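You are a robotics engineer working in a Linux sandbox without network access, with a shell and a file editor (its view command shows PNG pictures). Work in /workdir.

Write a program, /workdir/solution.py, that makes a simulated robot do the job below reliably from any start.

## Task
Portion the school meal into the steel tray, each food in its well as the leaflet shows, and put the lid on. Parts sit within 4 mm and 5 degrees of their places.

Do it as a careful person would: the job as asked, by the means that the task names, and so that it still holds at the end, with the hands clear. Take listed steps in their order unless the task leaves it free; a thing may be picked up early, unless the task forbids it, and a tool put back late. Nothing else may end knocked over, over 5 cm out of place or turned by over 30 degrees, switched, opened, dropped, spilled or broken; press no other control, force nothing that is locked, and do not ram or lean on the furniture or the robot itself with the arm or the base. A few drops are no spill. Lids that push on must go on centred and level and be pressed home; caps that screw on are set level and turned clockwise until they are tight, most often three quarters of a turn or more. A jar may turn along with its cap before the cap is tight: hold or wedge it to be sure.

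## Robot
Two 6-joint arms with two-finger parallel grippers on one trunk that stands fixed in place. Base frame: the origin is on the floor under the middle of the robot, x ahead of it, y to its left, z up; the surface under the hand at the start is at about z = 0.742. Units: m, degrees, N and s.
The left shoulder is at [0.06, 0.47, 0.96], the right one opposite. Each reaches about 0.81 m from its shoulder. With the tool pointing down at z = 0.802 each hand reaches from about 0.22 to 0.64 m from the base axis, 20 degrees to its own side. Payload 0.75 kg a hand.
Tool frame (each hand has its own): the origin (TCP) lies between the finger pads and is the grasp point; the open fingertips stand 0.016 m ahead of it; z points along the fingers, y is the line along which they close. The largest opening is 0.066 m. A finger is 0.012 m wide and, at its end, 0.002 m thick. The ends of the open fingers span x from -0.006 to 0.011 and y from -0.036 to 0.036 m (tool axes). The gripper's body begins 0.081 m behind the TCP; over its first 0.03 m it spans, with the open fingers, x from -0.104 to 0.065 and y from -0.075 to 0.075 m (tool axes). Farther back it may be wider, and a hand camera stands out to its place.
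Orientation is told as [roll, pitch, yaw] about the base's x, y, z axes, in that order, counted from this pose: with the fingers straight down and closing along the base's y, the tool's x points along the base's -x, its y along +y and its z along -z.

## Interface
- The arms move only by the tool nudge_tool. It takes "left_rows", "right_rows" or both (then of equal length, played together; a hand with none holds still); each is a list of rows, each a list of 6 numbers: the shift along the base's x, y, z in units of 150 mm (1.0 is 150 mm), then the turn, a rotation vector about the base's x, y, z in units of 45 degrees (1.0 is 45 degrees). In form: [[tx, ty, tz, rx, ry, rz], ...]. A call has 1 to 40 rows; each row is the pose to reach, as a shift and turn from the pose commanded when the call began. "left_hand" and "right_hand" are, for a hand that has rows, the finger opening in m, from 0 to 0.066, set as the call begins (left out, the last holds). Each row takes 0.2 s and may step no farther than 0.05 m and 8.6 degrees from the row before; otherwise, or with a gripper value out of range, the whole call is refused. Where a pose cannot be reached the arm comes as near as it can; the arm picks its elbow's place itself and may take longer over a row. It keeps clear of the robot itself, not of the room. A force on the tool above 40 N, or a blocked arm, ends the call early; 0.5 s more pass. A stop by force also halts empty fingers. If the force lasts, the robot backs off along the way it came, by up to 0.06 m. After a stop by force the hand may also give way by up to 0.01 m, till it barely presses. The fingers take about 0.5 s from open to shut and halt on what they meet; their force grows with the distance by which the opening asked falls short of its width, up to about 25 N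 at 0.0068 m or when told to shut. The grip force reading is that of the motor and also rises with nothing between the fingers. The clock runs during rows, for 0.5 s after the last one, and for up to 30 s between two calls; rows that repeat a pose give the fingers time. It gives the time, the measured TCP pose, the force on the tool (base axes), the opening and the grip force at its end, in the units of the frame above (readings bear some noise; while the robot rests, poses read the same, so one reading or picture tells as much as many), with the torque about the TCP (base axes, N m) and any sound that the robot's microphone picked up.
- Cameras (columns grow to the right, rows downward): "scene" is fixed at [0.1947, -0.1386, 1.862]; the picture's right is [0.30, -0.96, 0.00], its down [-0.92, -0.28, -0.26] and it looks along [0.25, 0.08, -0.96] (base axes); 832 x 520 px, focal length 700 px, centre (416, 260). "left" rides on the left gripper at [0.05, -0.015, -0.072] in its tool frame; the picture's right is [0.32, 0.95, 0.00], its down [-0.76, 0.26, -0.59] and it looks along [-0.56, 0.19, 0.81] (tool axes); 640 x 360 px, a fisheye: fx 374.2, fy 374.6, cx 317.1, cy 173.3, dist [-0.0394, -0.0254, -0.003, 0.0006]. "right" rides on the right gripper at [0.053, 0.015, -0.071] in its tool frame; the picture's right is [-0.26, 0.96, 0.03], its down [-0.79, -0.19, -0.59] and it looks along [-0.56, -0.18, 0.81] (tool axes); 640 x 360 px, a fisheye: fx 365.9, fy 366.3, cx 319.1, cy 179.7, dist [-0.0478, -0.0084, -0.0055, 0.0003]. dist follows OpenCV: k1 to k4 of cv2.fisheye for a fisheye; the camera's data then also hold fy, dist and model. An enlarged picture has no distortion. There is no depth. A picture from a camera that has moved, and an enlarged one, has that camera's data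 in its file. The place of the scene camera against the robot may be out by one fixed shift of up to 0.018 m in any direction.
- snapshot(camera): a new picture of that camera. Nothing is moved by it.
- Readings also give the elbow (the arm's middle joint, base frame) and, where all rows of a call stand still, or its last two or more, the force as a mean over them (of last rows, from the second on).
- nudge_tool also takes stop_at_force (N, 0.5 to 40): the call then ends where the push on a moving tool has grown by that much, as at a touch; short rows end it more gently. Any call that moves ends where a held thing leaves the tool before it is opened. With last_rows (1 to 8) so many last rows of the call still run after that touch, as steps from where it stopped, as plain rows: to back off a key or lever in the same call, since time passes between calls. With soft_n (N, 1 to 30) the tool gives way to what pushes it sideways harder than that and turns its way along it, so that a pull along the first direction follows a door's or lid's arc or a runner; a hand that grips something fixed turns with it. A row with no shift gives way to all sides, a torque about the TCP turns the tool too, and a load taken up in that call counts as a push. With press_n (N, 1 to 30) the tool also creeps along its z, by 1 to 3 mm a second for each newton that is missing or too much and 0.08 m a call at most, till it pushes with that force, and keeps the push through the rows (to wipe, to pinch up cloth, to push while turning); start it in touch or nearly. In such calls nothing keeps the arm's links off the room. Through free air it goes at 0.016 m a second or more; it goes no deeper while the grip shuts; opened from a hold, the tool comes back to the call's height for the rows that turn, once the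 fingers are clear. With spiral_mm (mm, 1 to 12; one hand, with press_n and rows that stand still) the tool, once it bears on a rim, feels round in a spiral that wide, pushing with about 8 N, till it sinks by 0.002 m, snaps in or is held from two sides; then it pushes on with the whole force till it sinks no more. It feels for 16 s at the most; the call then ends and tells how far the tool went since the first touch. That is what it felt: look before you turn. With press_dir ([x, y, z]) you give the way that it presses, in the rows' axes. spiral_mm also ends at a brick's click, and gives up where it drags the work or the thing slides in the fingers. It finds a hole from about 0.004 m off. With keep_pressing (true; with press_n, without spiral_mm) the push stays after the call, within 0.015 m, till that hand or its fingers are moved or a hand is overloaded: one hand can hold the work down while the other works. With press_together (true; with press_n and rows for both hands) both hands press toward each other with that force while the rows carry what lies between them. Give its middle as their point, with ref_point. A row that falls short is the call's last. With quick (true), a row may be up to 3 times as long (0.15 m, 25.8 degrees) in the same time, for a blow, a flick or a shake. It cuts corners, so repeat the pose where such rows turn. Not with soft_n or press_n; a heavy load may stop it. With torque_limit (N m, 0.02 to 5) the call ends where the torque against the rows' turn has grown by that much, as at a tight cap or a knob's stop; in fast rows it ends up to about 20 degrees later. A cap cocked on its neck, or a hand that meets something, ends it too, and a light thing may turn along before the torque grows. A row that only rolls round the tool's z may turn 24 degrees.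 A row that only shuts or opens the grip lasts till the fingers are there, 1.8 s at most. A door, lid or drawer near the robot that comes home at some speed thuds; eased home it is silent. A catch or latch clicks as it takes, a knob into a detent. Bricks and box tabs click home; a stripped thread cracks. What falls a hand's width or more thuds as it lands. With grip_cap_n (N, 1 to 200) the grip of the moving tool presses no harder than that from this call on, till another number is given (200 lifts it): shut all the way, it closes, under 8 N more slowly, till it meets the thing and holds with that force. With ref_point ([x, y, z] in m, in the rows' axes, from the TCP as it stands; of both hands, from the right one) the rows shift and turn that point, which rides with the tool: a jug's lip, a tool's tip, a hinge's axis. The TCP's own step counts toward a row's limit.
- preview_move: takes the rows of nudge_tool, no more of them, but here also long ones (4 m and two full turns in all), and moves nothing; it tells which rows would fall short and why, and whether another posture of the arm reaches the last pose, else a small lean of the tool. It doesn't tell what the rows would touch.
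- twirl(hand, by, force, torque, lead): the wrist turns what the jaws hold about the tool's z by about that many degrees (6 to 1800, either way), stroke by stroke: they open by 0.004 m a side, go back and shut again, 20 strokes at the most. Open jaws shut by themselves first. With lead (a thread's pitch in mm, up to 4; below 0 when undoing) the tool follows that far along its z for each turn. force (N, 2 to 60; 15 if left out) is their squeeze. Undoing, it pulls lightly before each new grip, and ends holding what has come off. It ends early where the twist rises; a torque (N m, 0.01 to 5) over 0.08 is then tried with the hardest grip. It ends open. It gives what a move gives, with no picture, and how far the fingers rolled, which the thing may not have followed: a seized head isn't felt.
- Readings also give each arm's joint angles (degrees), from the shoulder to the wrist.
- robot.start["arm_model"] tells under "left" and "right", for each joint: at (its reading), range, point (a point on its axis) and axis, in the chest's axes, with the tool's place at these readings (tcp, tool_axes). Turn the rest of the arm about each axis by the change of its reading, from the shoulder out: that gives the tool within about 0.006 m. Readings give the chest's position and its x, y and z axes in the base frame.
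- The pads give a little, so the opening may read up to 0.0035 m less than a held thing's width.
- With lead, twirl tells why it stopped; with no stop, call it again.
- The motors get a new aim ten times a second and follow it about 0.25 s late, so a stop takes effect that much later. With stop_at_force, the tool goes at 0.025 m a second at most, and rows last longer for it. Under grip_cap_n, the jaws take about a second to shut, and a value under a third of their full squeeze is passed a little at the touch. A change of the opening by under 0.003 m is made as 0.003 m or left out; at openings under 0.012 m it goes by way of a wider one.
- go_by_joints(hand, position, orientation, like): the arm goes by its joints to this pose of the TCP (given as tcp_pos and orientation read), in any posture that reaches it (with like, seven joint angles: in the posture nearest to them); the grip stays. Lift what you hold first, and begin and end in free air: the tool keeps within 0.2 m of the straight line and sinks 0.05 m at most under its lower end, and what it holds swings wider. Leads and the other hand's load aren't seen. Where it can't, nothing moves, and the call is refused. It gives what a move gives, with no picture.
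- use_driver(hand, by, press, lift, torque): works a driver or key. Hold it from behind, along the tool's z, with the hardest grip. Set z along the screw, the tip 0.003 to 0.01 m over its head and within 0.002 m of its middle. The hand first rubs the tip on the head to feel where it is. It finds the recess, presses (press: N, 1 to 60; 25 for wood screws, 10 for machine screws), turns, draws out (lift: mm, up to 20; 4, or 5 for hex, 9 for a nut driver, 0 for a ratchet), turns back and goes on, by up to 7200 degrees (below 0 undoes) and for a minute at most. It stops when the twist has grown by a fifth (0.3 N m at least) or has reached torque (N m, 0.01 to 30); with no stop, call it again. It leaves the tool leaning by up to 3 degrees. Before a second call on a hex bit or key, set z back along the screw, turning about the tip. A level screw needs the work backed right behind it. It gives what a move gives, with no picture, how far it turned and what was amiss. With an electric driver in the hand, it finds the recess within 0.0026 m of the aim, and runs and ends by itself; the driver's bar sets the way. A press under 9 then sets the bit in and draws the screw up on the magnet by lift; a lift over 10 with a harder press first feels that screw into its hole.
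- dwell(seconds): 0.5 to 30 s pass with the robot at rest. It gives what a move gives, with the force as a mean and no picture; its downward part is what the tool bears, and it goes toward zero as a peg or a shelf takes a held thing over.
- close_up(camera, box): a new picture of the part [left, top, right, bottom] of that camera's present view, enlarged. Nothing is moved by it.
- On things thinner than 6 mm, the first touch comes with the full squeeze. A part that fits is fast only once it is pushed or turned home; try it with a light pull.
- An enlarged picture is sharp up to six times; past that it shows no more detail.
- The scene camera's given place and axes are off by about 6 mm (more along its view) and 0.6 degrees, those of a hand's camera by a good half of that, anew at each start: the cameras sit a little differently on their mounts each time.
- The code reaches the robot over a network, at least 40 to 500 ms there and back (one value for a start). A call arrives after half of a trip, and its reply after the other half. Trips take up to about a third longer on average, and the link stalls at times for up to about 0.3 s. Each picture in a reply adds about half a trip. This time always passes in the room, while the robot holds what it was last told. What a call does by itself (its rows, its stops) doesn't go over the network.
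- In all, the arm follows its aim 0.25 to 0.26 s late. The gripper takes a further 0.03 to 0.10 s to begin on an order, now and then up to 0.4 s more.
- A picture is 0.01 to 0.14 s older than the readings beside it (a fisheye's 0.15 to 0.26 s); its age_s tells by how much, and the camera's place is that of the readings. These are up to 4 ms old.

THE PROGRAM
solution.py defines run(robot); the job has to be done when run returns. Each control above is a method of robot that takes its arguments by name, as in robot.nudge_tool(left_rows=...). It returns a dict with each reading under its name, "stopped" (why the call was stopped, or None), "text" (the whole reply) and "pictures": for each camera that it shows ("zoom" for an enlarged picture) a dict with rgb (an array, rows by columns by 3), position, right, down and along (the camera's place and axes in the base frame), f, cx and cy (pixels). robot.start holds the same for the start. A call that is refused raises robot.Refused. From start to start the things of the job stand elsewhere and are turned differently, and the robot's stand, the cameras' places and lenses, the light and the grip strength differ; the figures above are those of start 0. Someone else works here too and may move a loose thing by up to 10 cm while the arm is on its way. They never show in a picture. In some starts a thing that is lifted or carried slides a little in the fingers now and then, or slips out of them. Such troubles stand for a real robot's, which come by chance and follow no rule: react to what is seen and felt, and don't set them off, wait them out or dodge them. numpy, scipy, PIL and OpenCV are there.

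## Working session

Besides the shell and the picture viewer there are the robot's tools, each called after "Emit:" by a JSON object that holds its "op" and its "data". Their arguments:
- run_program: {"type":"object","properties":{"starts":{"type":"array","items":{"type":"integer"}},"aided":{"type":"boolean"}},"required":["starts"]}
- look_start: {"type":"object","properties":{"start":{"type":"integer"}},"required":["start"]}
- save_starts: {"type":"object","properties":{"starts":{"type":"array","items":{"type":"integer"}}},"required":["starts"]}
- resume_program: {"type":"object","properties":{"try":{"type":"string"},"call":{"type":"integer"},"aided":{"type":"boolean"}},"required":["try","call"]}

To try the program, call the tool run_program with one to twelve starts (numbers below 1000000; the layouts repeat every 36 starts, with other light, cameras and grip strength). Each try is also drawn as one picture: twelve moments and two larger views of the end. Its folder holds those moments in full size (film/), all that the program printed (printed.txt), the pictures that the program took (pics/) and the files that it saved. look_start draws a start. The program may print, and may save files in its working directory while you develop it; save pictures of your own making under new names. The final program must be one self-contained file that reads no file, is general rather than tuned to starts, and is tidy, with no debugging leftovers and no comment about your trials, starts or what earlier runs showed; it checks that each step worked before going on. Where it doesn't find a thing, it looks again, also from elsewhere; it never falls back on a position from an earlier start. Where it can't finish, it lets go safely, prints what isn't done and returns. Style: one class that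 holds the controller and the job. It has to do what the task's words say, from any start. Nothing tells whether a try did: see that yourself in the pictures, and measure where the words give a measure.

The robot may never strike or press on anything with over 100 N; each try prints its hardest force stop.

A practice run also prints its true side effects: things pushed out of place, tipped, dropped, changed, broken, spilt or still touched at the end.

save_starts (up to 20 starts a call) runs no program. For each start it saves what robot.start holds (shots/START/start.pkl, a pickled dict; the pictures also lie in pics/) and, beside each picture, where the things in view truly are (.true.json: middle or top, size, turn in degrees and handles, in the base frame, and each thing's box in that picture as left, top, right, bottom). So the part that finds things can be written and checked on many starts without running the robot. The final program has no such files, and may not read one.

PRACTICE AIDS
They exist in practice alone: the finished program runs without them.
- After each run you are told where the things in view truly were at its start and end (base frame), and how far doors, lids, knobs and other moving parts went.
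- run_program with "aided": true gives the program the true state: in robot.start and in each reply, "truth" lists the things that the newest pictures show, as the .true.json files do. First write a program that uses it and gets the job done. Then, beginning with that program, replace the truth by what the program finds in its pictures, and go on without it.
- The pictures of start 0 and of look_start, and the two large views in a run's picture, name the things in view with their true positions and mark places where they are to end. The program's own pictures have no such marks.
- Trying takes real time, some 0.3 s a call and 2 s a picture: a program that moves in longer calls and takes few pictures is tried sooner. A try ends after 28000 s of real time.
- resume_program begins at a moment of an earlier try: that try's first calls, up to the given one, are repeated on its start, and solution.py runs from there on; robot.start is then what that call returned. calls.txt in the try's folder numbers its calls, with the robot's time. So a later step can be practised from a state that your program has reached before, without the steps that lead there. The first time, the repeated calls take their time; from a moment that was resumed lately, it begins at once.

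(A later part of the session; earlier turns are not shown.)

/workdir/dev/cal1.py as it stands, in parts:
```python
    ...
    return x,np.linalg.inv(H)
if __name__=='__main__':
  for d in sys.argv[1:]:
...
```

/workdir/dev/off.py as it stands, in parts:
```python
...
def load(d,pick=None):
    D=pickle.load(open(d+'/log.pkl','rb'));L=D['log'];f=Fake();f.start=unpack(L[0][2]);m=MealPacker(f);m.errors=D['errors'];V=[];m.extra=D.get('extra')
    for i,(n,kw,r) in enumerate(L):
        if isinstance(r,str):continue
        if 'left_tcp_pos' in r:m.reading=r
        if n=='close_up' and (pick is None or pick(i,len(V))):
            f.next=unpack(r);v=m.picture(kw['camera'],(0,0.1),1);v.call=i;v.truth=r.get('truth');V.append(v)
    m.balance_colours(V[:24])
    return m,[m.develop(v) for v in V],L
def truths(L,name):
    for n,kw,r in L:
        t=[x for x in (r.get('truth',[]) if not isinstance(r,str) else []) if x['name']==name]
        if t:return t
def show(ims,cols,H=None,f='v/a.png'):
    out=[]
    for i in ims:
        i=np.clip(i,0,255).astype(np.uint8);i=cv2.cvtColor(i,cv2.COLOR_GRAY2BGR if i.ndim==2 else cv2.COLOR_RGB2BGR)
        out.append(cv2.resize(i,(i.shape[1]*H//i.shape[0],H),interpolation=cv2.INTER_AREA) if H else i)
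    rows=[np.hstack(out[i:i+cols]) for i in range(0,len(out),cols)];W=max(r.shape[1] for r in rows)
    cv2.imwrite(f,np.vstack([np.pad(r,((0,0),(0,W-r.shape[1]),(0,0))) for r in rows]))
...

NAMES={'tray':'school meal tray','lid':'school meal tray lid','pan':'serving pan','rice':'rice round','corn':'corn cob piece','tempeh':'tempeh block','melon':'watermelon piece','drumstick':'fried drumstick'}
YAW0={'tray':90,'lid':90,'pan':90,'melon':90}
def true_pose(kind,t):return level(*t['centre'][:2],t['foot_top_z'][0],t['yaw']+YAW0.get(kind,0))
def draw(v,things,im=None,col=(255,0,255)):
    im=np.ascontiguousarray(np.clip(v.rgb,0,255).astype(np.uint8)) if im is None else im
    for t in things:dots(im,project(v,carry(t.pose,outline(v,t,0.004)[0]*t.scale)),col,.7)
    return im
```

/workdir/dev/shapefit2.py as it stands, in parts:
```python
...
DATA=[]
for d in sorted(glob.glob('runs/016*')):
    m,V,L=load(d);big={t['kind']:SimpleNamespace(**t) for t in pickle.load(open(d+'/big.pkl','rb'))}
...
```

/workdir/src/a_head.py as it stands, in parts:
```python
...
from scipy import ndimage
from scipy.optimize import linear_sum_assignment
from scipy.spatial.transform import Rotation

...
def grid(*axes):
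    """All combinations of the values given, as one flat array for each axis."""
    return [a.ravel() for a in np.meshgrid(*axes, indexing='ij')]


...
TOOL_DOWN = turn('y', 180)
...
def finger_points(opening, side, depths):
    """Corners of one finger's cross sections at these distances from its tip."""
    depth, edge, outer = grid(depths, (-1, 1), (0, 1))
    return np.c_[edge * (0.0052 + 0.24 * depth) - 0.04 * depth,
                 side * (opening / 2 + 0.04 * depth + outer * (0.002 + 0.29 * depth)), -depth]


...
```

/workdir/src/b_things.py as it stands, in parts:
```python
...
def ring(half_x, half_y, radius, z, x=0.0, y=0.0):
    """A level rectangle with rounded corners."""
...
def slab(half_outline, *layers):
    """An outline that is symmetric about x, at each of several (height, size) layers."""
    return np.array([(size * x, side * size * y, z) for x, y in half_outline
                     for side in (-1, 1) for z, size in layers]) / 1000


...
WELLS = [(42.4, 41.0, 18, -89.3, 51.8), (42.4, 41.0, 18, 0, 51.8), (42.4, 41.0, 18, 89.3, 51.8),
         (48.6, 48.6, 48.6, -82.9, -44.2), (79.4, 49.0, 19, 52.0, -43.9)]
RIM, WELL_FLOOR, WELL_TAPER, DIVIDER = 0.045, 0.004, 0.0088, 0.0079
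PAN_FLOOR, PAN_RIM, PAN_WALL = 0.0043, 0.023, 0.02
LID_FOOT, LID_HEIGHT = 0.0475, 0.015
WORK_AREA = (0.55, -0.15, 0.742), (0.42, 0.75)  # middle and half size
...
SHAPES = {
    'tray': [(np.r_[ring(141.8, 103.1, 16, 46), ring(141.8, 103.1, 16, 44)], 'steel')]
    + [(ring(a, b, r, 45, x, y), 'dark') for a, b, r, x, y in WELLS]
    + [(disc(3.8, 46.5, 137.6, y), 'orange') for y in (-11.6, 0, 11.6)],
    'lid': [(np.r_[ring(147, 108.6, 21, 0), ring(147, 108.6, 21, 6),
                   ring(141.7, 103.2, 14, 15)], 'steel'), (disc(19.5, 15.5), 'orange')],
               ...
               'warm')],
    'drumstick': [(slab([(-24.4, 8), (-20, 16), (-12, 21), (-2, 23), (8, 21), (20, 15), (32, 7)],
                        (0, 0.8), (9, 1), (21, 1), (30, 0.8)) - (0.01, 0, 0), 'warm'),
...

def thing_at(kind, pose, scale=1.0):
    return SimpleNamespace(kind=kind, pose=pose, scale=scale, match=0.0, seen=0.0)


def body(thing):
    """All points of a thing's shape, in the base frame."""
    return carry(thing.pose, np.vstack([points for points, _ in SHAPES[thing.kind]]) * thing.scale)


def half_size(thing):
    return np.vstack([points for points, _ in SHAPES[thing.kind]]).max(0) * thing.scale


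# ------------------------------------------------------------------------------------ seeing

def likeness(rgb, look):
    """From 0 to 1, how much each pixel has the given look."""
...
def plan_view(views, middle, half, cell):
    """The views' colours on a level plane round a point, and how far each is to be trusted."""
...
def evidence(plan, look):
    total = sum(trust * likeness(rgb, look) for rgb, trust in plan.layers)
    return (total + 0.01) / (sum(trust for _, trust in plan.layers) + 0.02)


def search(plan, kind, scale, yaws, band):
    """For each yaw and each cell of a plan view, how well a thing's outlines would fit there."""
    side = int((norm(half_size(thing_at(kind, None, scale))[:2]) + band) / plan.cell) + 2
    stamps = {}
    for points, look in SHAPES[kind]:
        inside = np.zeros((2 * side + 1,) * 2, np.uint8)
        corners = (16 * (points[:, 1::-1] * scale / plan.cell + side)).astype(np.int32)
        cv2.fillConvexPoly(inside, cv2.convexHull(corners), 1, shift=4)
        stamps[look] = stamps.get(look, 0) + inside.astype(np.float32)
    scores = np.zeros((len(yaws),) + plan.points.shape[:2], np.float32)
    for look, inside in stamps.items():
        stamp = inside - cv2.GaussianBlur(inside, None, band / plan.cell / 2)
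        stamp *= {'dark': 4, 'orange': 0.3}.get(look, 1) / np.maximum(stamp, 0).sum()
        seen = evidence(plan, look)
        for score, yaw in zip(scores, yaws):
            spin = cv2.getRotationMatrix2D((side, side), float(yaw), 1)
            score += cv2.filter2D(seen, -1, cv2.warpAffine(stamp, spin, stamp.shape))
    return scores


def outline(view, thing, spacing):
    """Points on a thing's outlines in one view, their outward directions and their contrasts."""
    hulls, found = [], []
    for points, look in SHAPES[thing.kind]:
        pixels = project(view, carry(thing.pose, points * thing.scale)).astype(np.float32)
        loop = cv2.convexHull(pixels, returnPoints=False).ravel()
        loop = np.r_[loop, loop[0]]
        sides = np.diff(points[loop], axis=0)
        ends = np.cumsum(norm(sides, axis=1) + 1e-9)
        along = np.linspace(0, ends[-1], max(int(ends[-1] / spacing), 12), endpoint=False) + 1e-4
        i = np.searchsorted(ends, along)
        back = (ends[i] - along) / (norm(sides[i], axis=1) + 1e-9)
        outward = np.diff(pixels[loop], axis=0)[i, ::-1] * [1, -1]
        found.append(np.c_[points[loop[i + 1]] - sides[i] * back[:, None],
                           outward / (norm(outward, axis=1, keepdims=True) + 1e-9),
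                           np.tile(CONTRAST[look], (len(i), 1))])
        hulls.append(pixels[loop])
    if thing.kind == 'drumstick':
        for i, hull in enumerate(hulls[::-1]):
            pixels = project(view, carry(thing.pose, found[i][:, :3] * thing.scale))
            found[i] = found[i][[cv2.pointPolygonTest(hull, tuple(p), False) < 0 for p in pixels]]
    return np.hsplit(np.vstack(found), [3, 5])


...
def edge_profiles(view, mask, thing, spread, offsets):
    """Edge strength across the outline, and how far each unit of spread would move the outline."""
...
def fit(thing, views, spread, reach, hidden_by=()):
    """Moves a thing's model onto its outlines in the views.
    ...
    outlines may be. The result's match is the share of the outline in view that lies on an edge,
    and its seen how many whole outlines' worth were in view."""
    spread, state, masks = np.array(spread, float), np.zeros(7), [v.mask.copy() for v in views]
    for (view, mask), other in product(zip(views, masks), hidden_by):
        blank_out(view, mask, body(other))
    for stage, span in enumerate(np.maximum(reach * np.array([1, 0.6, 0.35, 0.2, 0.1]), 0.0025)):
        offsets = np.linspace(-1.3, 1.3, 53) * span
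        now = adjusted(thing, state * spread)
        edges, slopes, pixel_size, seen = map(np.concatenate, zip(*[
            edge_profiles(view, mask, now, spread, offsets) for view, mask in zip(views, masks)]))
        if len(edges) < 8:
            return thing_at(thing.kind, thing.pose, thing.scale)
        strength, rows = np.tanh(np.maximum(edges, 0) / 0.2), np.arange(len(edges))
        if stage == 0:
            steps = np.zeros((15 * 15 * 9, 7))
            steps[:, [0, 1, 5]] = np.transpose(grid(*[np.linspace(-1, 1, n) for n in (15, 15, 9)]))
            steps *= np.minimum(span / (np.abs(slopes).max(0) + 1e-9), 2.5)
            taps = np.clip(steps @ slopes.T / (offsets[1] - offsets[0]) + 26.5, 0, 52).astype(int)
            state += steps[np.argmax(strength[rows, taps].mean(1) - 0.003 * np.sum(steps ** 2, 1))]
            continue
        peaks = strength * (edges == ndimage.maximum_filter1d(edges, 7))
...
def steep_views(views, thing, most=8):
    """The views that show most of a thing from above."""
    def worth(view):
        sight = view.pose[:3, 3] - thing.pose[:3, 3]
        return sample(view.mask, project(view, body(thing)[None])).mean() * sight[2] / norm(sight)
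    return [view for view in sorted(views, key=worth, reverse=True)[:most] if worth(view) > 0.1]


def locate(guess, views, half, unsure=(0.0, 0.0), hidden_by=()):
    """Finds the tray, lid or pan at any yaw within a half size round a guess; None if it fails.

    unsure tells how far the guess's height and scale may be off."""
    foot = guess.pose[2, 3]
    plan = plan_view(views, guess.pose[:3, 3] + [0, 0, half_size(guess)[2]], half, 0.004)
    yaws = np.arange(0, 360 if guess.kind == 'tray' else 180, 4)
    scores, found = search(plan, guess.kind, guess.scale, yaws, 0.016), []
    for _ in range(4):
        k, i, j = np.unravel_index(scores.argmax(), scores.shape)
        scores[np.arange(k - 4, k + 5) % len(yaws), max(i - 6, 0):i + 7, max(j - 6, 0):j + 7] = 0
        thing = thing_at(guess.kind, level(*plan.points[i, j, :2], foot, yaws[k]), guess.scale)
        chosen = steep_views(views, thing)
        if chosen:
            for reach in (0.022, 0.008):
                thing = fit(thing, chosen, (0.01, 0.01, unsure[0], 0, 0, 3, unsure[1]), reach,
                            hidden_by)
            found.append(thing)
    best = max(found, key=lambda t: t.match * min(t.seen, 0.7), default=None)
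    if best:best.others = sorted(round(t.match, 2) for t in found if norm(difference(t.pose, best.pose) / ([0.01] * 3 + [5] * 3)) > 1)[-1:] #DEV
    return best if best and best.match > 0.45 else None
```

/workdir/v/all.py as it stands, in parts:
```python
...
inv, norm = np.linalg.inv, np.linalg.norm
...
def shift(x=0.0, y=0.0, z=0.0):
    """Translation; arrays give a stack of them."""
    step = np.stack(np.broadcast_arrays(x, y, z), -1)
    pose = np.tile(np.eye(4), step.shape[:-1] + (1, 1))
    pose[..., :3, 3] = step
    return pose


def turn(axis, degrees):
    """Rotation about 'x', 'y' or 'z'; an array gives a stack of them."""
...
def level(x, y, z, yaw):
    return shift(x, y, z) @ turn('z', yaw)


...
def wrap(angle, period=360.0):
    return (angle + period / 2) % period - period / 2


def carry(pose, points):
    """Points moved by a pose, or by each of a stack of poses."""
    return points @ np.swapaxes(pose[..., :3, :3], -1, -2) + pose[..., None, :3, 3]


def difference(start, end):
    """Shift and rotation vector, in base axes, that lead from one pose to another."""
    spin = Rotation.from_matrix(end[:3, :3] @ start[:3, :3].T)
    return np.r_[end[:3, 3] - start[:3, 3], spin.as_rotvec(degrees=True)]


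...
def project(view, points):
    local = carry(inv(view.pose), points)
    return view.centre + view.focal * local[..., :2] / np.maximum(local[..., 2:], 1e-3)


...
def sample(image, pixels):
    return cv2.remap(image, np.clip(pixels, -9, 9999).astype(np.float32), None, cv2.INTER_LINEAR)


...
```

View /workdir/v/a.png

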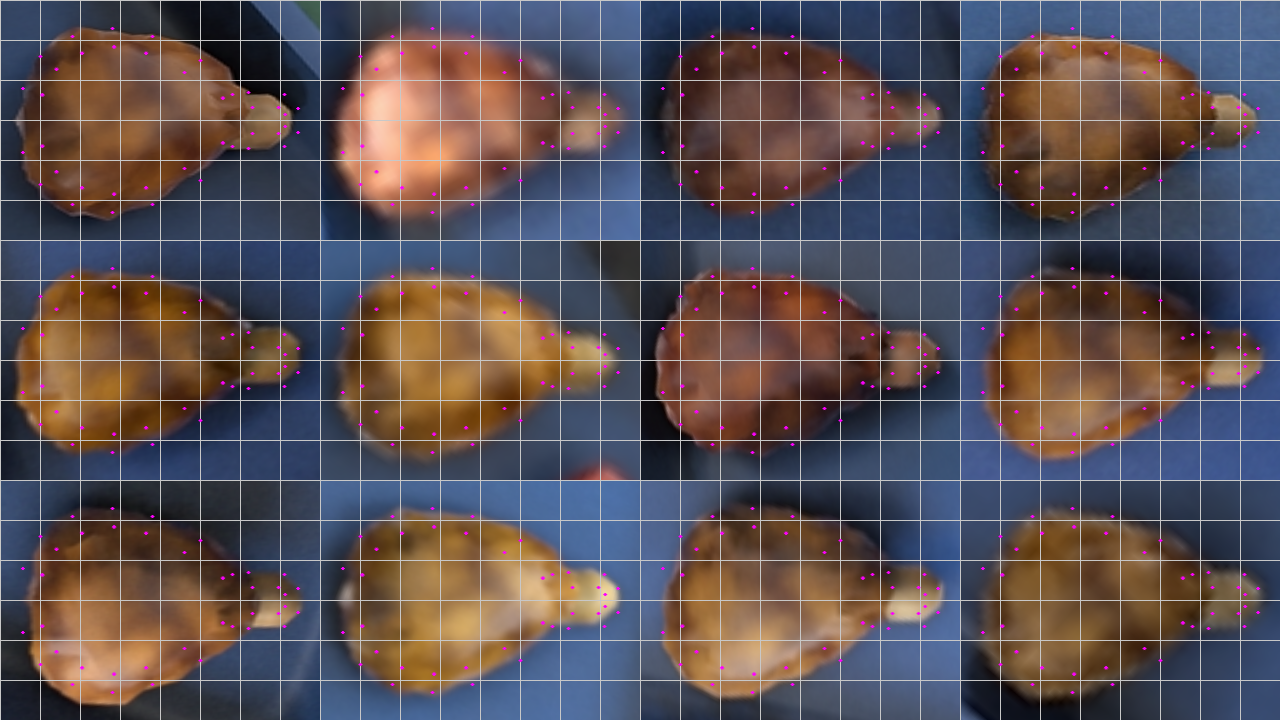

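```bash
cd /workdir && python - <<'E'
s=open('src/b_things.py').read()
a=s.index("    'drumstick': [(slab");b=s.index('def thing_at')
s=s[:a]+'''    'drumstick': [(carry(turn('z', 2) @ shift(x=x), part), 'warm') for x, part in (
        (-0.01, slab([(-24.2, 3), (-22.3, 10), (-18.3, 17), (-11.5, 21.8), (-3, 22.4), (7, 20.3),
                      (20, 14.5), (31, 6.5)], (0, 0.72), (9, 1), (21, 1), (30, 0.72))),
        (0.028, slab([(-10, 6.3), (2, 6.3), (5.7, 2)], (8, 0.5), (11.5, 1), (16.5, 1), (20, 0.5))))]}
# The least turn after which a thing is as before (15 stands for any), and the foods' colours.
PERIOD = {'tray': 360, 'lid': 180, 'pan': 180,
          'rice': 15, 'corn': 15, 'tempeh': 180, 'melon': 360, 'drumstick': 360}
COLOUR = {'rice': (200, 196, 188), 'corn': (200, 175, 85), 'tempeh': (170, 130, 75),
          'melon': (190, 85, 85), 'drumstick': (120, 85, 58)}


'''+s[b:]
a=s.index('def search(');b=s.index('def outline')
s=s[:a]+'''def search(plan, thing, yaws):
    """For each yaw and each cell of a plan view, how well a thing's outlines would fit there."""
    side = int(norm(body(thing)[:, :2], axis=1).max() / plan.cell) + 6
    stamps = {}
    for points, look in SHAPES[thing.kind]:
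        inside = np.zeros((2 * side + 1,) * 2, np.uint8)
        corners = carry(thing.pose, points * thing.scale)[:, 1::-1] / plan.cell + side
        cv2.fillConvexPoly(inside, cv2.convexHull((16 * corners).astype(np.int32)), 1, shift=4)
        stamps[look] = np.maximum(stamps.get(look, 0), inside.astype(np.float32))
    scores = np.zeros((len(yaws),) + plan.points.shape[:2], np.float32)
    for look, inside in stamps.items():
        stamp = inside - cv2.GaussianBlur(inside, None, 2)
        stamp *= {'dark': 4, 'orange': 0.3}.get(look, 1) / np.maximum(stamp, 0).sum()
        seen = evidence(plan, look)
        for score, yaw in zip(scores, yaws):
            spin = cv2.getRotationMatrix2D((side, side), float(yaw), 1)
            score += cv2.filter2D(seen, -1, cv2.warpAffine(stamp, spin, stamp.shape))
    return scores


'''+s[b:]
a=s.index('def locate(')
s=s[:a]+'''def sightings(thing, views, middle, half, count):
    """The likeliest places of a thing, given as resting on the origin, on a level area."""
    large = thing.kind not in COLOUR
    top = body(thing)[:, 2].max() * (1 if large else 0.7)
    plan = plan_view(views, np.add(middle, [0, 0, top]), half, 0.004 if large else 0.002)
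    yaws = np.arange(0, PERIOD[thing.kind] if thing.pose[2, 2] > 0.9 else 360, 4 if large else 15)
    scores = search(plan, thing, yaws)
    for _ in range(count):
        k, i, j = np.unravel_index(scores.argmax(), scores.shape)
        scores[np.arange(k - 5, k + 6) % len(yaws), max(i - 8, 0):i + 9, max(j - 8, 0):j + 9] = 0
        pose = level(*plan.points[i, j, :2], middle[2], yaws[k]) @ thing.pose
        yield thing_at(thing.kind, pose, thing.scale)


def locate(kind, scales, views, middle, half, unsure=(0.0, 0.0), hidden_by=()):
    """Finds the tray, lid or pan; None if it fails. unsure is the spread of height and scale."""
    found = []
    for scale in scales:
        for thing in sightings(thing_at(kind, np.eye(4), scale), views, middle, half, 4):
            chosen = steep_views(views, thing)
            for reach in (0.022, 0.008):
                thing = fit(thing, chosen, (0.01, 0.01, unsure[0], 0, 0, 3, unsure[1]), reach,
                            hidden_by)
            found.append(thing)
    best = max(found, key=lambda t: t.match * min(t.seen, 0.7))
    return best if best.match > 0.45 else None


def off_colour(food, views):
    """The angle between the tint that is seen at a food's place and the one that it should have."""
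    points = body(food)
    points = (0.6 * points + 0.4 * points.mean(0))[None]
    seen = [sample(v.rgb, project(v, points))[sample(v.mask, project(v, points)) > 0] for v in views]
    logs = np.log([np.median(np.vstack(seen + [[0, 9, 0]]), 0) + 1, COLOUR[food.kind]])
    tints = logs - logs[:, 1:2] + [0, 0.25, 0]
    return np.degrees(np.arccos(tints[0] @ tints[1] / (np.prod(norm(tints, axis=1)) + 1e-9)))


def find_foods(kinds, scale, views, middle, half, attitudes, known=()):
    """As many as can be found of these foods, resting on a level area beside the known ones."""
    options, taken, kinds = [], [], list(kinds)
    for kind, attitude in product(dict.fromkeys(kinds), attitudes):
        points = body(thing_at(kind, attitude, scale))
        rest = thing_at(kind, shift(*-points.mean(0)[:2], -points[:, 2].min()) @ attitude, scale)
        for food in sightings(rest, views, middle, half, 18):
            tint = off_colour(food, views)
            if tint < 35:
                for reach in (0.01, 0.004):
                    food = fit(food, views, (0.005, 0.005, 0.001, 0, 0, 8, 0), reach, known)
                options.append((food.match * min(food.seen / 0.7, 1) - tint / 150, food))
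                food.tint, food.worth = tint, options[-1][0] #DEV
    for worth, food in sorted(options, key=lambda option: -option[0]):
        apart = all(norm(body(food).mean(0) - body(other).mean(0)) > 0.025
                    for other in [*taken, *known])
        if worth > 0.4 and apart and food.kind in kinds:
            kinds.remove(food.kind)
            taken.append(food)
    find_foods.rest = [f for _, f in sorted(options, key=lambda option: -option[0]) if not any(f is t for t in taken)] #DEV
    return taken
'''
s=s.replace('''        edges, slopes, pixel_size, seen = map(np.concatenate, zip(*[
            edge_profiles(view, mask, now, spread, offsets) for view, mask in zip(views, masks)]))
        if len(edges) < 8:
            return thing_at(thing.kind, thing.pose, thing.scale)
''','''        profiles = [edge_profiles(v, mask, now, spread, offsets) for v, mask in zip(views, masks)]
        if sum(len(profile[0]) for profile in profiles) < 8:
            return thing_at(thing.kind, thing.pose, thing.scale)
        edges, slopes, pixel_size, seen = map(np.concatenate, zip(*profiles))
''')
open('src/b_things.py','w').write(s)
E
cat > dev/t6.py <<'E'
from off import *
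T=[]
def rep(t,L):
    if t is None:return 'NONE'
    x=truths(L,NAMES[t.kind])[0];e=difference(true_pose(t.kind,x),t.pose)
    return f"{t.kind} {(e[:3]*1000).round(1)} {wrap(e[5],360 if t.kind=='tray' else 180):.1f} s{t.scale-truths(L,NAMES['tray'])[0]['size'][1]/.285:.3f} m{t.match:.2f} |"
if __name__=='__main__':
  for d in sorted(glob.glob('runs/016*')):
    m,V,L=load(d);t0=time.time();mid=np.array(WORK_AREA[0])
    lid=locate('lid',[1],V[:24],mid+[0,0,LID_FOOT],WORK_AREA[1],(0.01,0.03));mid[2]=lid.pose[2,3]-LID_FOOT*lid.scale
    tray=locate('tray',[lid.scale],V[:24],mid,WORK_AREA[1],(0.005,0.02),[lid])
    pan=locate('pan',[.95,1.04],V[:24],mid,WORK_AREA[1],(0.004,0.04))
    print(d[-2:],rep(lid,L),rep(tray,L),rep(pan,L),round(time.time()-t0,1));t0=time.time()
    F=find_foods(['rice']*3+['tempeh']*2+['corn','melon','drumstick'],tray.scale,[V[25],V[28],V[29]],pan.pose[:3,3]+[0,0,PAN_FLOOR],(.19,.19),[np.eye(4)])
    G=pan.pose@inv(true_pose('pan',truths(L,NAMES['pan'])[0]));G=shift(*(pan.pose-true_pose('pan',truths(L,NAMES['pan'])[0]))[:3,3])
    o=[]
    for f in F:
        e=min((difference(G@true_pose(f.kind,x),f.pose) for x in truths(L,NAMES[f.kind])),key=lambda e:norm(e[:3]))
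        o.append(f"{f.kind[:2]} {norm(e[:2])*1e3:.0f}/{wrap(e[5],PERIOD[f.kind])*(PERIOD[f.kind]>15):.0f} m{f.match:.2f} t{f.tint:.0f}")
    print('  ',len(F),', '.join(o),'| next',[(f.kind[:2],round(float(f.worth),2)) for f in find_foods.rest[:2]],round(time.time()-t0,1))
E
cd dev && python t6.py
```

```text
43 lid [-5.4  1.  -4.7] 0.3 s-0.001 m0.68 | tray [-5.2  2.5 -5.7] 0.5 s-0.003 m0.81 | pan [-5.5  2.  -4.4] 0.2 s-0.064 m1.00 | 5.6
   8 te 1/1 m1.00 t3, ri 0/0 m0.98 t1, te 0/1 m1.00 t5, co 0/-0 m0.97 t2, ri 0/-0 m0.95 t2, ri 1/0 m0.94 t2, me 1/0 m0.94 t7, dr 2/-0 m0.85 t4 | next [('te', 0.98), ('te', 0.98)] 1.5
47 lid [ 2.9 -0.9 -2.4] 0.2 s-0.008 m0.82 | tray [ 3.6 -0.9 -3.7] 0.1 s-0.009 m0.78 | pan [ 3.2 -0.5 -0.7] 0.6 s0.001 m0.99 | 4.9
   8 ri 1/-0 m0.99 t4, me 1/-0 m1.00 t12, te 1/1 m0.97 t11, ri 1/0 m0.92 t4, te 0/0 m0.92 t9, co 0/-0 m0.84 t1, ri 1/0 m0.82 t5, dr 1/-1 m0.85 t21 | next [('te', 0.73), ('te', 0.7)] 1.4
51 lid [ 4.9 -2.8 -0.6] 0.6 s-0.031 m0.50 | tray [ 3.3  1.3 -2.4] 0.2 s-0.006 m0.69 | pan [ 2.   2.6 -1. ] 0.1 s-0.098 m1.00 | 5.3
   8 ri 1/0 m0.96 t4, te 1/1 m0.99 t12, ri 2/0 m0.93 t5, me 0/0 m1.00 t17, ri 1/-0 m0.89 t4, te 1/1 m0.95 t15, co 1/0 m0.88 t7, dr 1/0 m0.86 t30 | next [('te', 0.8), ('me', 0.53)] 1.4
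52 lid [-4.5 -3.8  0.8] -0.5 s0.001 m0.60 | tray [-3.7 -3.8 -1.6] -0.9 s0.001 m0.74 | pan [-0.9 -3.2  0.8] -0.2 s0.072 m1.00 | 5.0
   8 ri 0/0 m0.97 t3, te 0/0 m0.99 t6, me 1/0 m0.98 t4, te 1/1 m1.00 t8, ri 0/-0 m0.96 t3, ri 1/-0 m0.93 t3, co 1/0 m0.89 t1, dr 1/-1 m0.84 t4 | next [('me', 0.65), ('dr', 0.53)] 1.4
53 lid [-2.  -2.1 -1.2] 0.0 s0.001 m0.67 | tray [-2.1 -0.5  0.7] -0.6 s-0.001 m0.74 | pan [-0.5 -0.8  2.6] -0.1 s0.003 m1.00 | 5.3
   8 te 1/0 m1.00 t5, co 0/0 m0.96 t2, te 1/0 m1.00 t9, me 1/-1 m0.98 t8, ri 2/-0 m0.97 t10, ri 1/0 m0.96 t10, ri 2/-0 m0.89 t9, dr 1/-0 m0.85 t11 | next [('te', 0.95), ('me', 0.61)] 1.3
58 lid [-0.4  2.5  1.2] 0.6 s0.002 m0.65 | tray [-1.4  2.6 -0.5] 0.4 s0.001 m0.75 | pan [-2.3  2.5  3.2] 0.7 s-0.077 m1.00 | 5.1
   8 te 0/0 m0.99 t6, te 0/1 m0.99 t5, ri 1/0 m0.97 t8, me 0/0 m1.00 t13, ri 1/0 m0.96 t8, co 1/0 m0.91 t2, ri 0/-0 m0.94 t7, dr 2/-1 m0.82 t17 | next [('ri', 0.89), ('co', 0.86)] 1.6
61 lid [-2.8 -2.3 -2.7] -0.2 s-0.002 m0.66 | tray [-1.2 -2.  -3.6] -0.4 s-0.004 m0.72 | pan [-0.3 -2.9 -2.4] -0.5 s0.049 m1.00 | 5.7
   8 ri 2/0 m0.96 t2, ri 1/-0 m0.96 t5, ri 1/0 m0.94 t3, co 1/-0 m0.91 t1, te 2/0 m0.98 t20, te 1/-0 m0.99 t23, dr 1/-0 m0.78 t22, me 5/-176 m0.60 t2 | next [('dr', 0.48), ('dr', 0.35)] 1.2
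62 lid [-2.4 -2.7 -5.5] -0.6 s0.001 m0.55 | tray [-2.1 -0.6 -3.9] -0.8 s-0.007 m0.68 | pan [ 0.2 -1.8 -4.1] -0.5 s0.051 m1.00 | 6.2
   8 ri 2/-0 m0.99 t4, te 1/0 m0.99 t4, te 1/0 m0.99 t5, me 1/-0 m0.99 t5, ri 1/-0 m0.95 t4, co 2/0 m0.91 t3, ri 0/0 m0.91 t5, dr 1/-1 m0.79 t6 | next [('me', 0.59), ('dr', 0.51)] 1.6
65 lid [-1.2  5.9  0.6] 0.3 s-0.004 m0.69 | tray [-2.8  5.9 -2.4] 1.0 s-0.002 m0.82 | pan [-5.3  5.8 -4. ] 0.4 s-0.003 m1.00 | 5.8
   8 te 2/0 m0.99 t10, me 1/0 m0.98 t9, co 0/0 m0.95 t5, te 1/1 m0.99 t13, ri 1/-0 m0.95 t8, ri 1/0 m0.95 t8, ri 1/-0 m0.94 t9, dr 2/1 m0.89 t4 | next [('me', 0.52), ('te', 0.41)] 1.3
68 lid [3.  1.9 1. ] 0.5 s-0.001 m0.64 | tray [ 2.5  1.8 -1. ] 0.0 s-0.003 m0.71 | pan [ 1.7  1.5 -0.7] 0.0 s0.006 m1.00 | 5.4
   7 te 1/1 m0.99 t3, te 1/1 m1.00 t5, co 1/0 m0.95 t6, ri 1/-0 m0.92 t4, ri 1/-0 m0.85 t5, ri 2/0 m0.83 t4, dr 1/-0 m0.88 t13 | next [('te', 0.94), ('te', 0.81)] 1.3
74 lid [ 7.   4.2 -0.2] 0.5 s-0.003 m0.84 | tray [ 4.7  4.4 -2. ] 0.4 s-0.001 m0.82 | pan [ 2.2  3.8 -0.5] 0.8 s0.099 m1.00 | 6.1
   8 te 1/1 m1.00 t9, ri 1/0 m0.97 t5, ri 1/-0 m0.96 t5, te 0/1 m0.99 t11, ri 1/-0 m0.93 t7, co 1/-0 m0.89 t1, dr 1/1 m0.86 t4, me 2/0 m0.87 t8 | next [('me', 0.57), ('dr', 0.47)] 1.5
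86 lid [ 1.1  0.  -5.1] -0.4 s-0.007 m0.78 | tray [-0.6  0.3 -4.4] -0.1 s0.001 m0.75 | pan [ 0.3  0.6 -3.7] -0.5 s0.069 m0.98 | 5.7
   8 te 0/1 m1.00 t3, te 0/-0 m1.00 t3, ri 0/0 m0.99 t5, ri 1/-0 m1.00 t7, ri 1/0 m0.99 t9, co 1/0 m0.96 t4, me 1/-1 m0.92 t7, dr 1/-0 m0.80 t14 | next [('te', 0.54), ('me', 0.53)] 1.5
```

```bash
cd /workdir && python - <<'E'
s=open('src/b_things.py').read()
a=s.index("    for _ in range(count):\n        k, i, j");b=s.index('def locate(')
s=s[:a]+'''    for _ in range(count):
        _, i, j = np.unravel_index(scores.argmax(), scores.shape)
        near = np.s_[max(i - 10, 0):i + 11, max(j - 10, 0):j + 11]
        for _ in range(int(yaws[-1] // 90) + 1):
            k, i, j = np.unravel_index(scores[:, *near].argmax(), scores[:, *near].shape)
            scores[np.abs(wrap(yaws - yaws[k])) < 50, *near] = -1
            pose = level(*plan.points[near][i, j, :2], middle[2], yaws[k]) @ thing.pose
            yield thing_at(thing.kind, pose, thing.scale)


'''+s[b:]
s=s.replace("views, middle, half, 4):","views, middle, half, 2):").replace("middle, half, 18):","middle, half, 14):").replace("if tint < 35:","if tint < 45:")
open('src/b_things.py','w').write(s)
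E
cd dev && python t6.py | cut -c1-220 | awk 'NR%2==0 || NR==5'; python - <<'E'
from off import *
for d in sorted(glob.glob('runs/01[3-6]*')):
    try:L=pickle.load(open(d+'/log.pkl','rb'))['log']
    except Exception as e:continue
    last={}
    for i,(n,kw,r) in enumerate(L):
        if isinstance(r,str):continue
        for t in r.get('truth') or []:
            if t['name'] in('rice round','tempeh block'):
                l=last.setdefault(t['name'],[])
                if all(norm(np.subtract(t['centre'],c))>.004 for c in l):
                    l.append(t['centre'])
                    if len(l)>(3 if t['name'][0]=='r' else 2):print(d,i,t['name'],t['centre'])
                continue
            if t['name'] in last and norm(np.subtract(t['centre'],last[t['name']]))>.004:print(d,i,t['name'],last[t['name']],t['centre'])
            last[t['name']]=t['centre']
E
```

```text
   8 te 1/1 m1.00 t1, te 0/1 m1.00 t3, ri 0/0 m0.98 t1, co 0/-0 m0.96 t3, ri 0/-0 m0.95 t2, ri 1/0 m0.94 t2, me 1/0 m0.94 t7, dr 2/-0 m0.85 t4 | next [('te', 0.98), ('te', 0.97)] 3.0
   8 ri 1/-0 m0.99 t4, me 1/-0 m1.00 t12, te 1/1 m0.97 t11, ri 1/0 m0.92 t4, te 0/0 m0.93 t10, co 0/-0 m0.84 t1, ri 1/0 m0.82 t5, dr 1/-1 m0.85 t21 | next [('me', 0.92), ('te', 0.85)] 2.8
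51 lid [ 4.9 -2.8 -0.6] 0.6 s-0.031 m0.50 | tray [ 3.3  1.3 -2.4] 0.2 s-0.006 m0.69 | pan [ 2.   2.6 -1. ] 0.1 s-0.098 m1.00 | 7.5
   8 ri 1/0 m0.96 t4, te 1/1 m0.99 t12, ri 2/0 m0.93 t5, me 0/0 m1.00 t17, ri 1/-0 m0.89 t4, te 1/0 m0.95 t13, co 1/0 m0.88 t7, dr 1/0 m0.86 t30 | next [('te', 0.9), ('te', 0.85)] 2.6
   8 me 1/0 m0.98 t1, te 0/1 m0.99 t6, ri 0/0 m0.97 t4, ri 0/-0 m0.97 t3, te 1/1 m1.00 t8, ri 1/-0 m0.93 t3, co 1/0 m0.89 t1, dr 1/-1 m0.85 t4 | next [('te', 0.95), ('me', 0.95)] 3.2
   8 te 1/0 m1.00 t7, te 1/0 m1.00 t9, co 0/-0 m0.95 t2, me 0/-1 m0.98 t8, ri 1/0 m0.96 t10, ri 2/-0 m0.96 t11, ri 2/0 m0.89 t9, dr 0/-0 m0.85 t11 | next [('me', 0.61), ('me', 0.53)] 2.5
   8 te 1/0 m0.99 t4, te 0/1 m0.99 t5, ri 1/0 m0.97 t8, me 0/0 m1.00 t13, ri 1/0 m0.96 t8, ri 0/-0 m0.94 t7, co 1/0 m0.91 t7, dr 2/-1 m0.82 t17 | next [('te', 0.96), ('me', 0.52)] 3.3
   8 ri 2/0 m0.96 t2, ri 1/-0 m0.96 t5, ri 1/0 m0.94 t3, co 1/-0 m0.91 t1, te 2/0 m0.98 t20, te 1/-0 m0.99 t23, dr 1/-0 m0.78 t22, me 5/-176 m0.60 t2 | next [('te', 0.84), ('dr', 0.48)] 3.3
   8 ri 2/-0 m0.99 t4, te 1/0 m0.99 t4, te 1/0 m0.99 t5, me 1/-0 m0.99 t5, ri 1/-0 m0.95 t4, ri 0/0 m0.91 t5, co 2/0 m0.90 t3, dr 1/-1 m0.80 t6 | next [('te', 0.8), ('me', 0.59)] 2.9
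   8 te 2/0 m0.99 t10, me 1/0 m0.98 t9, co 0/0 m0.95 t5, te 1/1 m0.99 t13, ri 1/-0 m0.95 t8, ri 1/0 m0.95 t8, ri 1/-0 m0.94 t9, dr 2/1 m0.90 t4 | next [('te', 0.93), ('me', 0.53)] 2.4
   8 te 1/1 m1.00 t4, te 1/1 m0.99 t3, co 1/0 m0.95 t6, ri 1/-0 m0.92 t4, ri 1/-0 m0.83 t5, dr 1/-1 m0.88 t13, me 1/-1 m0.98 t33, ri 2/0 m0.78 t4 | next [('te', 0.97), ('te', 0.95)] 2.8
   8 te 1/1 m1.00 t9, ri 1/0 m0.97 t5, ri 1/-0 m0.96 t5, te 0/1 m0.99 t11, ri 1/-0 m0.93 t7, co 1/-0 m0.89 t1, dr 1/1 m0.86 t4, me 2/0 m0.87 t8 | next [('te', 0.92), ('me', 0.8)] 2.5
   8 te 0/1 m1.00 t3, te 0/-0 m1.00 t3, ri 0/0 m0.99 t5, ri 1/-0 m1.00 t7, ri 1/0 m0.99 t9, co 1/0 m0.96 t4, me 1/-1 m0.92 t7, dr 1/-0 m0.80 t14 | next [('me', 0.87), ('me', 0.55)] 2.7
```

```bash
cd /workdir/dev && python - <<'E'
from off import *
T=[]
for d in ('runs/016_start61','runs/016_start68'):
    m,V,L=load(d);big={t['kind']:SimpleNamespace(**t) for t in pickle.load(open(d+'/big.pkl','rb'))};vs=[V[25],V[28],V[29]]
    t=true_pose('melon',truths(L,NAMES['melon'])[0]);F=[]
    for f in sightings(thing_at('melon',np.eye(4),big['tray'].scale),vs,big['pan'].pose[:3,3]+[0,0,PAN_FLOOR],(.19,.19),14):
        if norm(difference(t,f.pose)[:2])<.04:
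            g=fit(f,vs,(0.005, 0.005, 0.001, 0, 0, 8, 0),.01);g=fit(g,vs,(0.005, 0.005, 0.001, 0, 0, 8, 0),.004)
            print(difference(t,f.pose)*[1e3,1e3,1e3,1,1,1],round(off_colour(f,vs)),difference(t,g.pose)*[1e3,1e3,1e3,1,1,1],round(g.match,2),round(off_colour(g,vs)));F.append(f)
    T+=[draw(v,F[:1]) for v in vs]
show(T,3,360)
E
```

```text
[  -3.24   -4.83   -2.62   -0.     -0.   -171.  ] 2 [   0.72   -2.76   -3.18   -0.     -0.   -166.12] 0.61 1
[ 4.76 -2.83 -2.62  0.    0.   -6.  ] 1 [ 1.58 -3.02 -2.05  0.    0.   -0.15] 0.87 6
[-11.24  -0.83  -2.62  -0.    -0.   -96.  ] 1 [ -8.58  -5.59  -2.65  -0.    -0.   -97.3 ] 0.41 2
[-11.24  -0.83  -2.62   0.     0.    84.  ] 100 [-13.02  -3.7   -2.75   0.     0.    84.05] 0.37 108
[18.76 -8.83 -2.62  0.    0.    9.  ] 2 [ 2.27 -2.91 -3.4   0.    0.   -0.07] 0.83 10
[  18.76   -8.83   -2.62   -0.     -0.   -156.  ] 75 [   9.86   -5.78   -3.33   -0.     -0.   -167.14] 0.39 1
[ 18.76  -0.83  -2.62   0.     0.   129.  ] 4 [  9.8   -2.41  -3.04   0.     0.   138.33] 0.19 4
[18.76 -0.83 -2.62  0.    0.   69.  ] 3 [12.22  3.07 -2.8   0.    0.   87.9 ] 0.39 2
[-4.21  9.62 -1.01  0.    0.   91.  ] 51 [ 4.32 12.72 -0.52  0.    0.   95.19] 0.39 10
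[-0.21  3.62 -1.01  0.    0.    1.  ] 39 [ 1.5   2.33  1.5   0.    0.   -1.16] 0.93 26
[  -6.21    9.62   -1.01   -0.     -0.   -104.  ] 10 [ -7.93   6.68  -0.79  -0.    -0.   -93.96] 0.41 9
[  3.79   5.62  -1.01   0.     0.   166.  ] 10 [  2.53   3.54  -0.78   0.     0.   166.98] 0.56 9
```

View /workdir/v/a.png

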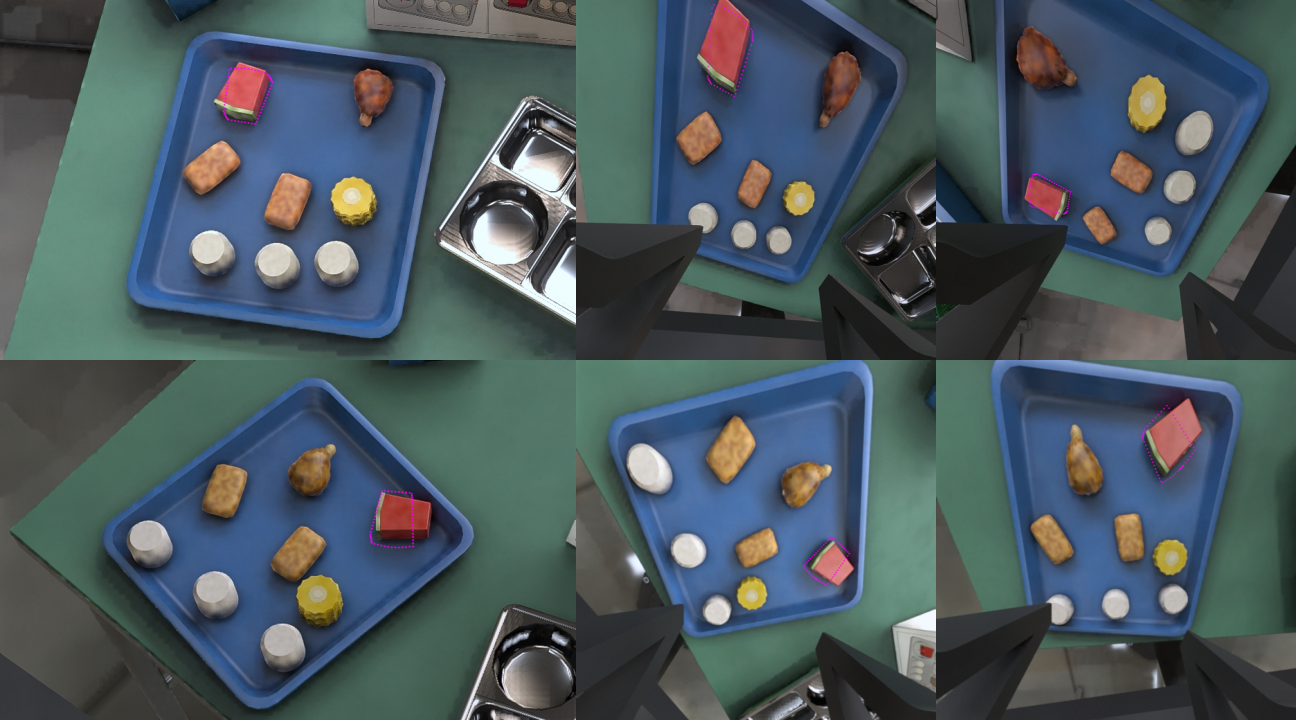

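```bash
cd /workdir && python - <<'E'
s=open('src/b_things.py').read()
s=s.replace('''    points = body(food)
    points = (0.6 * points + 0.4 * points.mean(0))[None]
''','''    points = middle_of(food) + np.dstack(grid(*[np.linspace(-0.009, 0.009, 4)] * 3))
''')
s=s.replace('''        points = body(thing_at(kind, attitude, scale))
        rest = thing_at(kind, shift(*-points.mean(0)[:2], -points[:, 2].min()) @ attitude, scale)
''','''        rest = thing_at(kind, attitude, scale)
        rest.pose = shift(*-middle_of(rest)[:2], -body(rest)[:, 2].min()) @ attitude
''')
s=s.replace('''        apart = all(norm(body(food).mean(0) - body(other).mean(0)) > 0.025
                    for other in [*taken, *known])
''','''        apart = all(norm(middle_of(food) - middle_of(other)) > 0.025 for other in [*taken, *known])
''')
s=s.replace('''

# ------------------------------------------------------------------------------------ seeing''','''

def middle_of(thing):
    return (thing.pose @ shift(z=half_size(thing)[2] / 2))[:3, 3]


# ------------------------------------------------------------------------------------ seeing''')
open('src/b_things.py','w').write(s)
s=open('src/a_head.py').read()
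s=s.replace("from scipy.optimize import linear_sum_assignment\n","")
open('src/a_head.py','w').write(s)
E
cat > src/c_plan.py <<'E'


# ---------------------------------------------------------------------------------- planning

# The leaflet's steps in their order: each food with the place of its foot in the tray.
MENU = [('rice', 51.5, -42.4, 0), ('rice', 4.6, -42.4, 0), ('rice', 98.3, -42.4, 0),
        ('corn', -85.8, 49.4, 0), ('drumstick', 87.8, 49.2, 0),
        ('melon', -80.8, -41.9, 0), ('tempeh', 0.5, 49.5, 0), ('tempeh', 0.5, 49.5, 16)]
# Where the pads bear on each food (x and z), and the directions of its x between the fingers.
HOLDS = {'rice': (0, 0.02, [0]), 'corn': (0, 0.021, [0]), 'tempeh': (0, 0.0095, [0]),
         'melon': (-0.0015, 0.012, [0, 90, 180, 270]), 'drumstick': (-0.014, 0.015, [0, 180])}
MAP_CORNER, MAP_CELLS = np.array([-0.2, -1.2]), (1300, 2100)  # the map has cells of 1 mm
MARGINS = (-2, 0, 1, 2, 4, 7)
CROWDING = np.array([np.inf, 45, 25, 15, 8, 3, 0])  # cost by the number of margins that are kept
TRUNK = np.array([[-0.2, -0.7, 0.9], [0.17, -0.7, 0.9], [0.17, 0.7, 0.9], [-0.2, 0.7, 0.9]])


def hand_points(opening):
    """Points on the fingers, and a little outside the gripper's rail, housing, camera and wrist."""
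    depths = np.r_[0:0.051:0.005, 0.06, 0.075]
    blocks = [((-0.033, 0.033), np.linspace(-0.08, 0.08, 5), (-0.093, -0.135)),
              ((-0.13, -0.1, -0.065), (-0.04, 0.04), (-0.1, -0.17)),
              ((0.05, 0.08), (-0.04, 0.04), (-0.07, -0.12)),
              ((-0.05, 0.05), (-0.05, 0.05), (-0.2, -0.26))]
    return np.vstack([finger_points(opening, side, depths) for side in (-1, 1)]
                     + [np.transpose(grid(*block)) for block in blocks])


def food_grips(food):
    """Hand poses on a food, in rows of poses that are alike by its symmetry, and each row's cost."""
    x, z, directions = HOLDS[food.kind]
    yaw, lean, cant = grid(directions, np.arange(-56, 57, 8), (-6, 0, 6))
    grips = (level(x * food.scale, 0, z * food.scale, yaw) @ TOOL_DOWN @ turn('x', cant)
             @ turn('y', lean) @ shift(z=0.0055))
    alike = turn('z', np.arange(0, 360, PERIOD[food.kind]))
    return alike @ grips[:, None], (lean / 10) ** 2 + 3 * np.abs(cant) + 12 * (yaw % 180 > 0)


def width_between(thing, hand_pose):
    return np.ptp(carry(inv(hand_pose), body(thing))[..., 1], axis=-1)


def cells(points):
    index = np.clip((points[..., :2] - MAP_CORNER) * 1000 + 0.5, 0, np.subtract(MAP_CELLS, 1))
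    return tuple(np.moveaxis(index.astype(np.int32), -1, 0))


def paint(chart, points, value):
    cv2.fillConvexPoly(chart, cv2.convexHull(np.c_[cells(points)[::-1]]), value)


def grown(chart, cell_count):
    """A map with its high parts widened, or narrowed for a count below zero."""
    brush = cv2.getStructuringElement(cv2.MORPH_ELLIPSE, (2 * abs(cell_count) + 1,) * 2)
    return (cv2.dilate if cell_count > 0 else cv2.erode)(chart, brush)


def relief(ground, things):
    """A map of heights in millimetres, with these things standing on the ground."""
    chart = ground.copy()
    for thing in things:
        layers = [body(thing)]
        for depth in np.linspace(0, 1, 10) if thing.kind in ('tray', 'pan') else ():
            if thing.kind == 'tray':
                inset, z = 1000 * WELL_TAPER * depth, 1000 * (RIM + (WELL_FLOOR - RIM) * depth)
                hollows = [ring(a - inset, b - inset, r - inset, z, x, y) for a, b, r, x, y in WELLS]
            else:
                inset, z = 6 + 14 * depth, 1000 * (PAN_RIM + (PAN_FLOOR - PAN_RIM) * depth)
                hollows = [ring(160 - inset, 145 - inset, 29 - inset, z)]
            layers += [carry(thing.pose, hollow * thing.scale) for hollow in hollows]
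        for points in layers:
            paint(chart, points, int(1000 * points[:, 2].max()))
    return chart


def crowding(charts, poses, openings):
    """The cost of each hand pose by how close it comes to things, given a map for each margin."""
    shut, spread = hand_points(0), hand_points(1) - hand_points(0)
    points = carry(poses, shut + spread * np.reshape(openings, (-1, 1, 1)))
    where, heights = cells(points), 1000 * points[..., 2]
    return CROWDING[sum(np.all(heights > chart[where], -1) for chart in charts)]


def map_table(views, height, things):
    """Maps of the table top and of the ground, where what isn't known counts as tall."""
    half = np.array(MAP_CELLS) / 2000
    plan = plan_view(views, (*MAP_CORNER + half, height), half, 0.005)
    votes = sum((likeness(rgb, 'table') > 0.5) & (trust > 0.1) for rgb, trust in plan.layers)
    green = ndimage.binary_opening((votes >= 2) & (evidence(plan, 'table') > 0.35), iterations=2)
    green = cv2.resize(green.astype(np.uint8), MAP_CELLS[::-1], interpolation=cv2.INTER_NEAREST)
    known = np.zeros(MAP_CELLS, np.uint8)
    for thing in things:
        paint(known, body(thing), 1)
    parts = ndimage.label(green | grown(known, 15))[0]
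    free = (parts == parts[cells(things[0].pose[:3, 3])]).astype(np.uint8)
    top = np.zeros(MAP_CELLS, np.uint8)
    cv2.fillConvexPoly(top, cv2.convexHull(cv2.findNonZero(free & green)), 1)
    behind = np.maximum.accumulate(top) & (np.arange(MAP_CELLS[1]) > -1000 * MAP_CORNER[1] - 400)
    clutter = grown(grown((top | behind) & (1 - free), -12), 15)
    ground = (int(1000 * height) + 300 * clutter.astype(np.int16)).astype(np.int16)
    paint(ground, TRUNK, int(1000 * TRUNK[0, 2]))
    return top, ground
E
cat > dev/t9.py <<'E'
from off import *
T=[]
for d in sorted(glob.glob('runs/016*')):
    m,V,L=load(d);mid=np.array(WORK_AREA[0])
    lid=locate('lid',[1],V[:24],mid+[0,0,LID_FOOT],WORK_AREA[1],(0.01,0.03));mid[2]=lid.pose[2,3]-LID_FOOT*lid.scale
    tray=locate('tray',[lid.scale],V[:24],mid,WORK_AREA[1],(0.005,0.02),[lid])
    pan=locate('pan',[.95,1.04],V[:24],mid,WORK_AREA[1],(0.004,0.04))
    pickle.dump([dict(vars(t)) for t in(lid,tray,pan)],open(d+'/big.pkl','wb'));t0=time.time()
    top,ground=map_table(V[:24],tray.pose[2,3],[tray,pan,lid]);t1=time.time();R=relief(ground,[pan,tray,lid]);C=[grown(R,k) for k in MARGINS];print(round(t1-t0,2),round(time.time()-t1,2),end=' | ')
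    half=np.array(MAP_CELLS)/2000;p=plan_view(V[:24],(*MAP_CORNER+half,tray.pose[2,3]),half,.005)
    im=(sum(c*t[...,None] for c,t in p.layers)/(sum(t for c,t in p.layers)[...,None]+1e-6))[:-1,:-1]
    edge=lambda a:cv2.morphologyEx(np.ascontiguousarray(a[::5,::5]).astype(np.uint8),cv2.MORPH_GRADIENT,np.ones((2,2)))>0
    im[edge(top)]=(255,255,0);im[edge(ground>880)]=(255,0,0);T.append(im[::-1,::-1])
show(T,4)
E
cd dev && python t9.py
```

```text
0.29 0.02 | 0.28 0.02 | 0.29 0.02 | 0.28 0.03 | 0.29 0.02 | 0.29 0.03 | 0.31 0.02 | 0.31 0.03 | 0.3 0.02 | 0.29 0.03 | 0.3 0.03 | 0.27 0.02 | 
```

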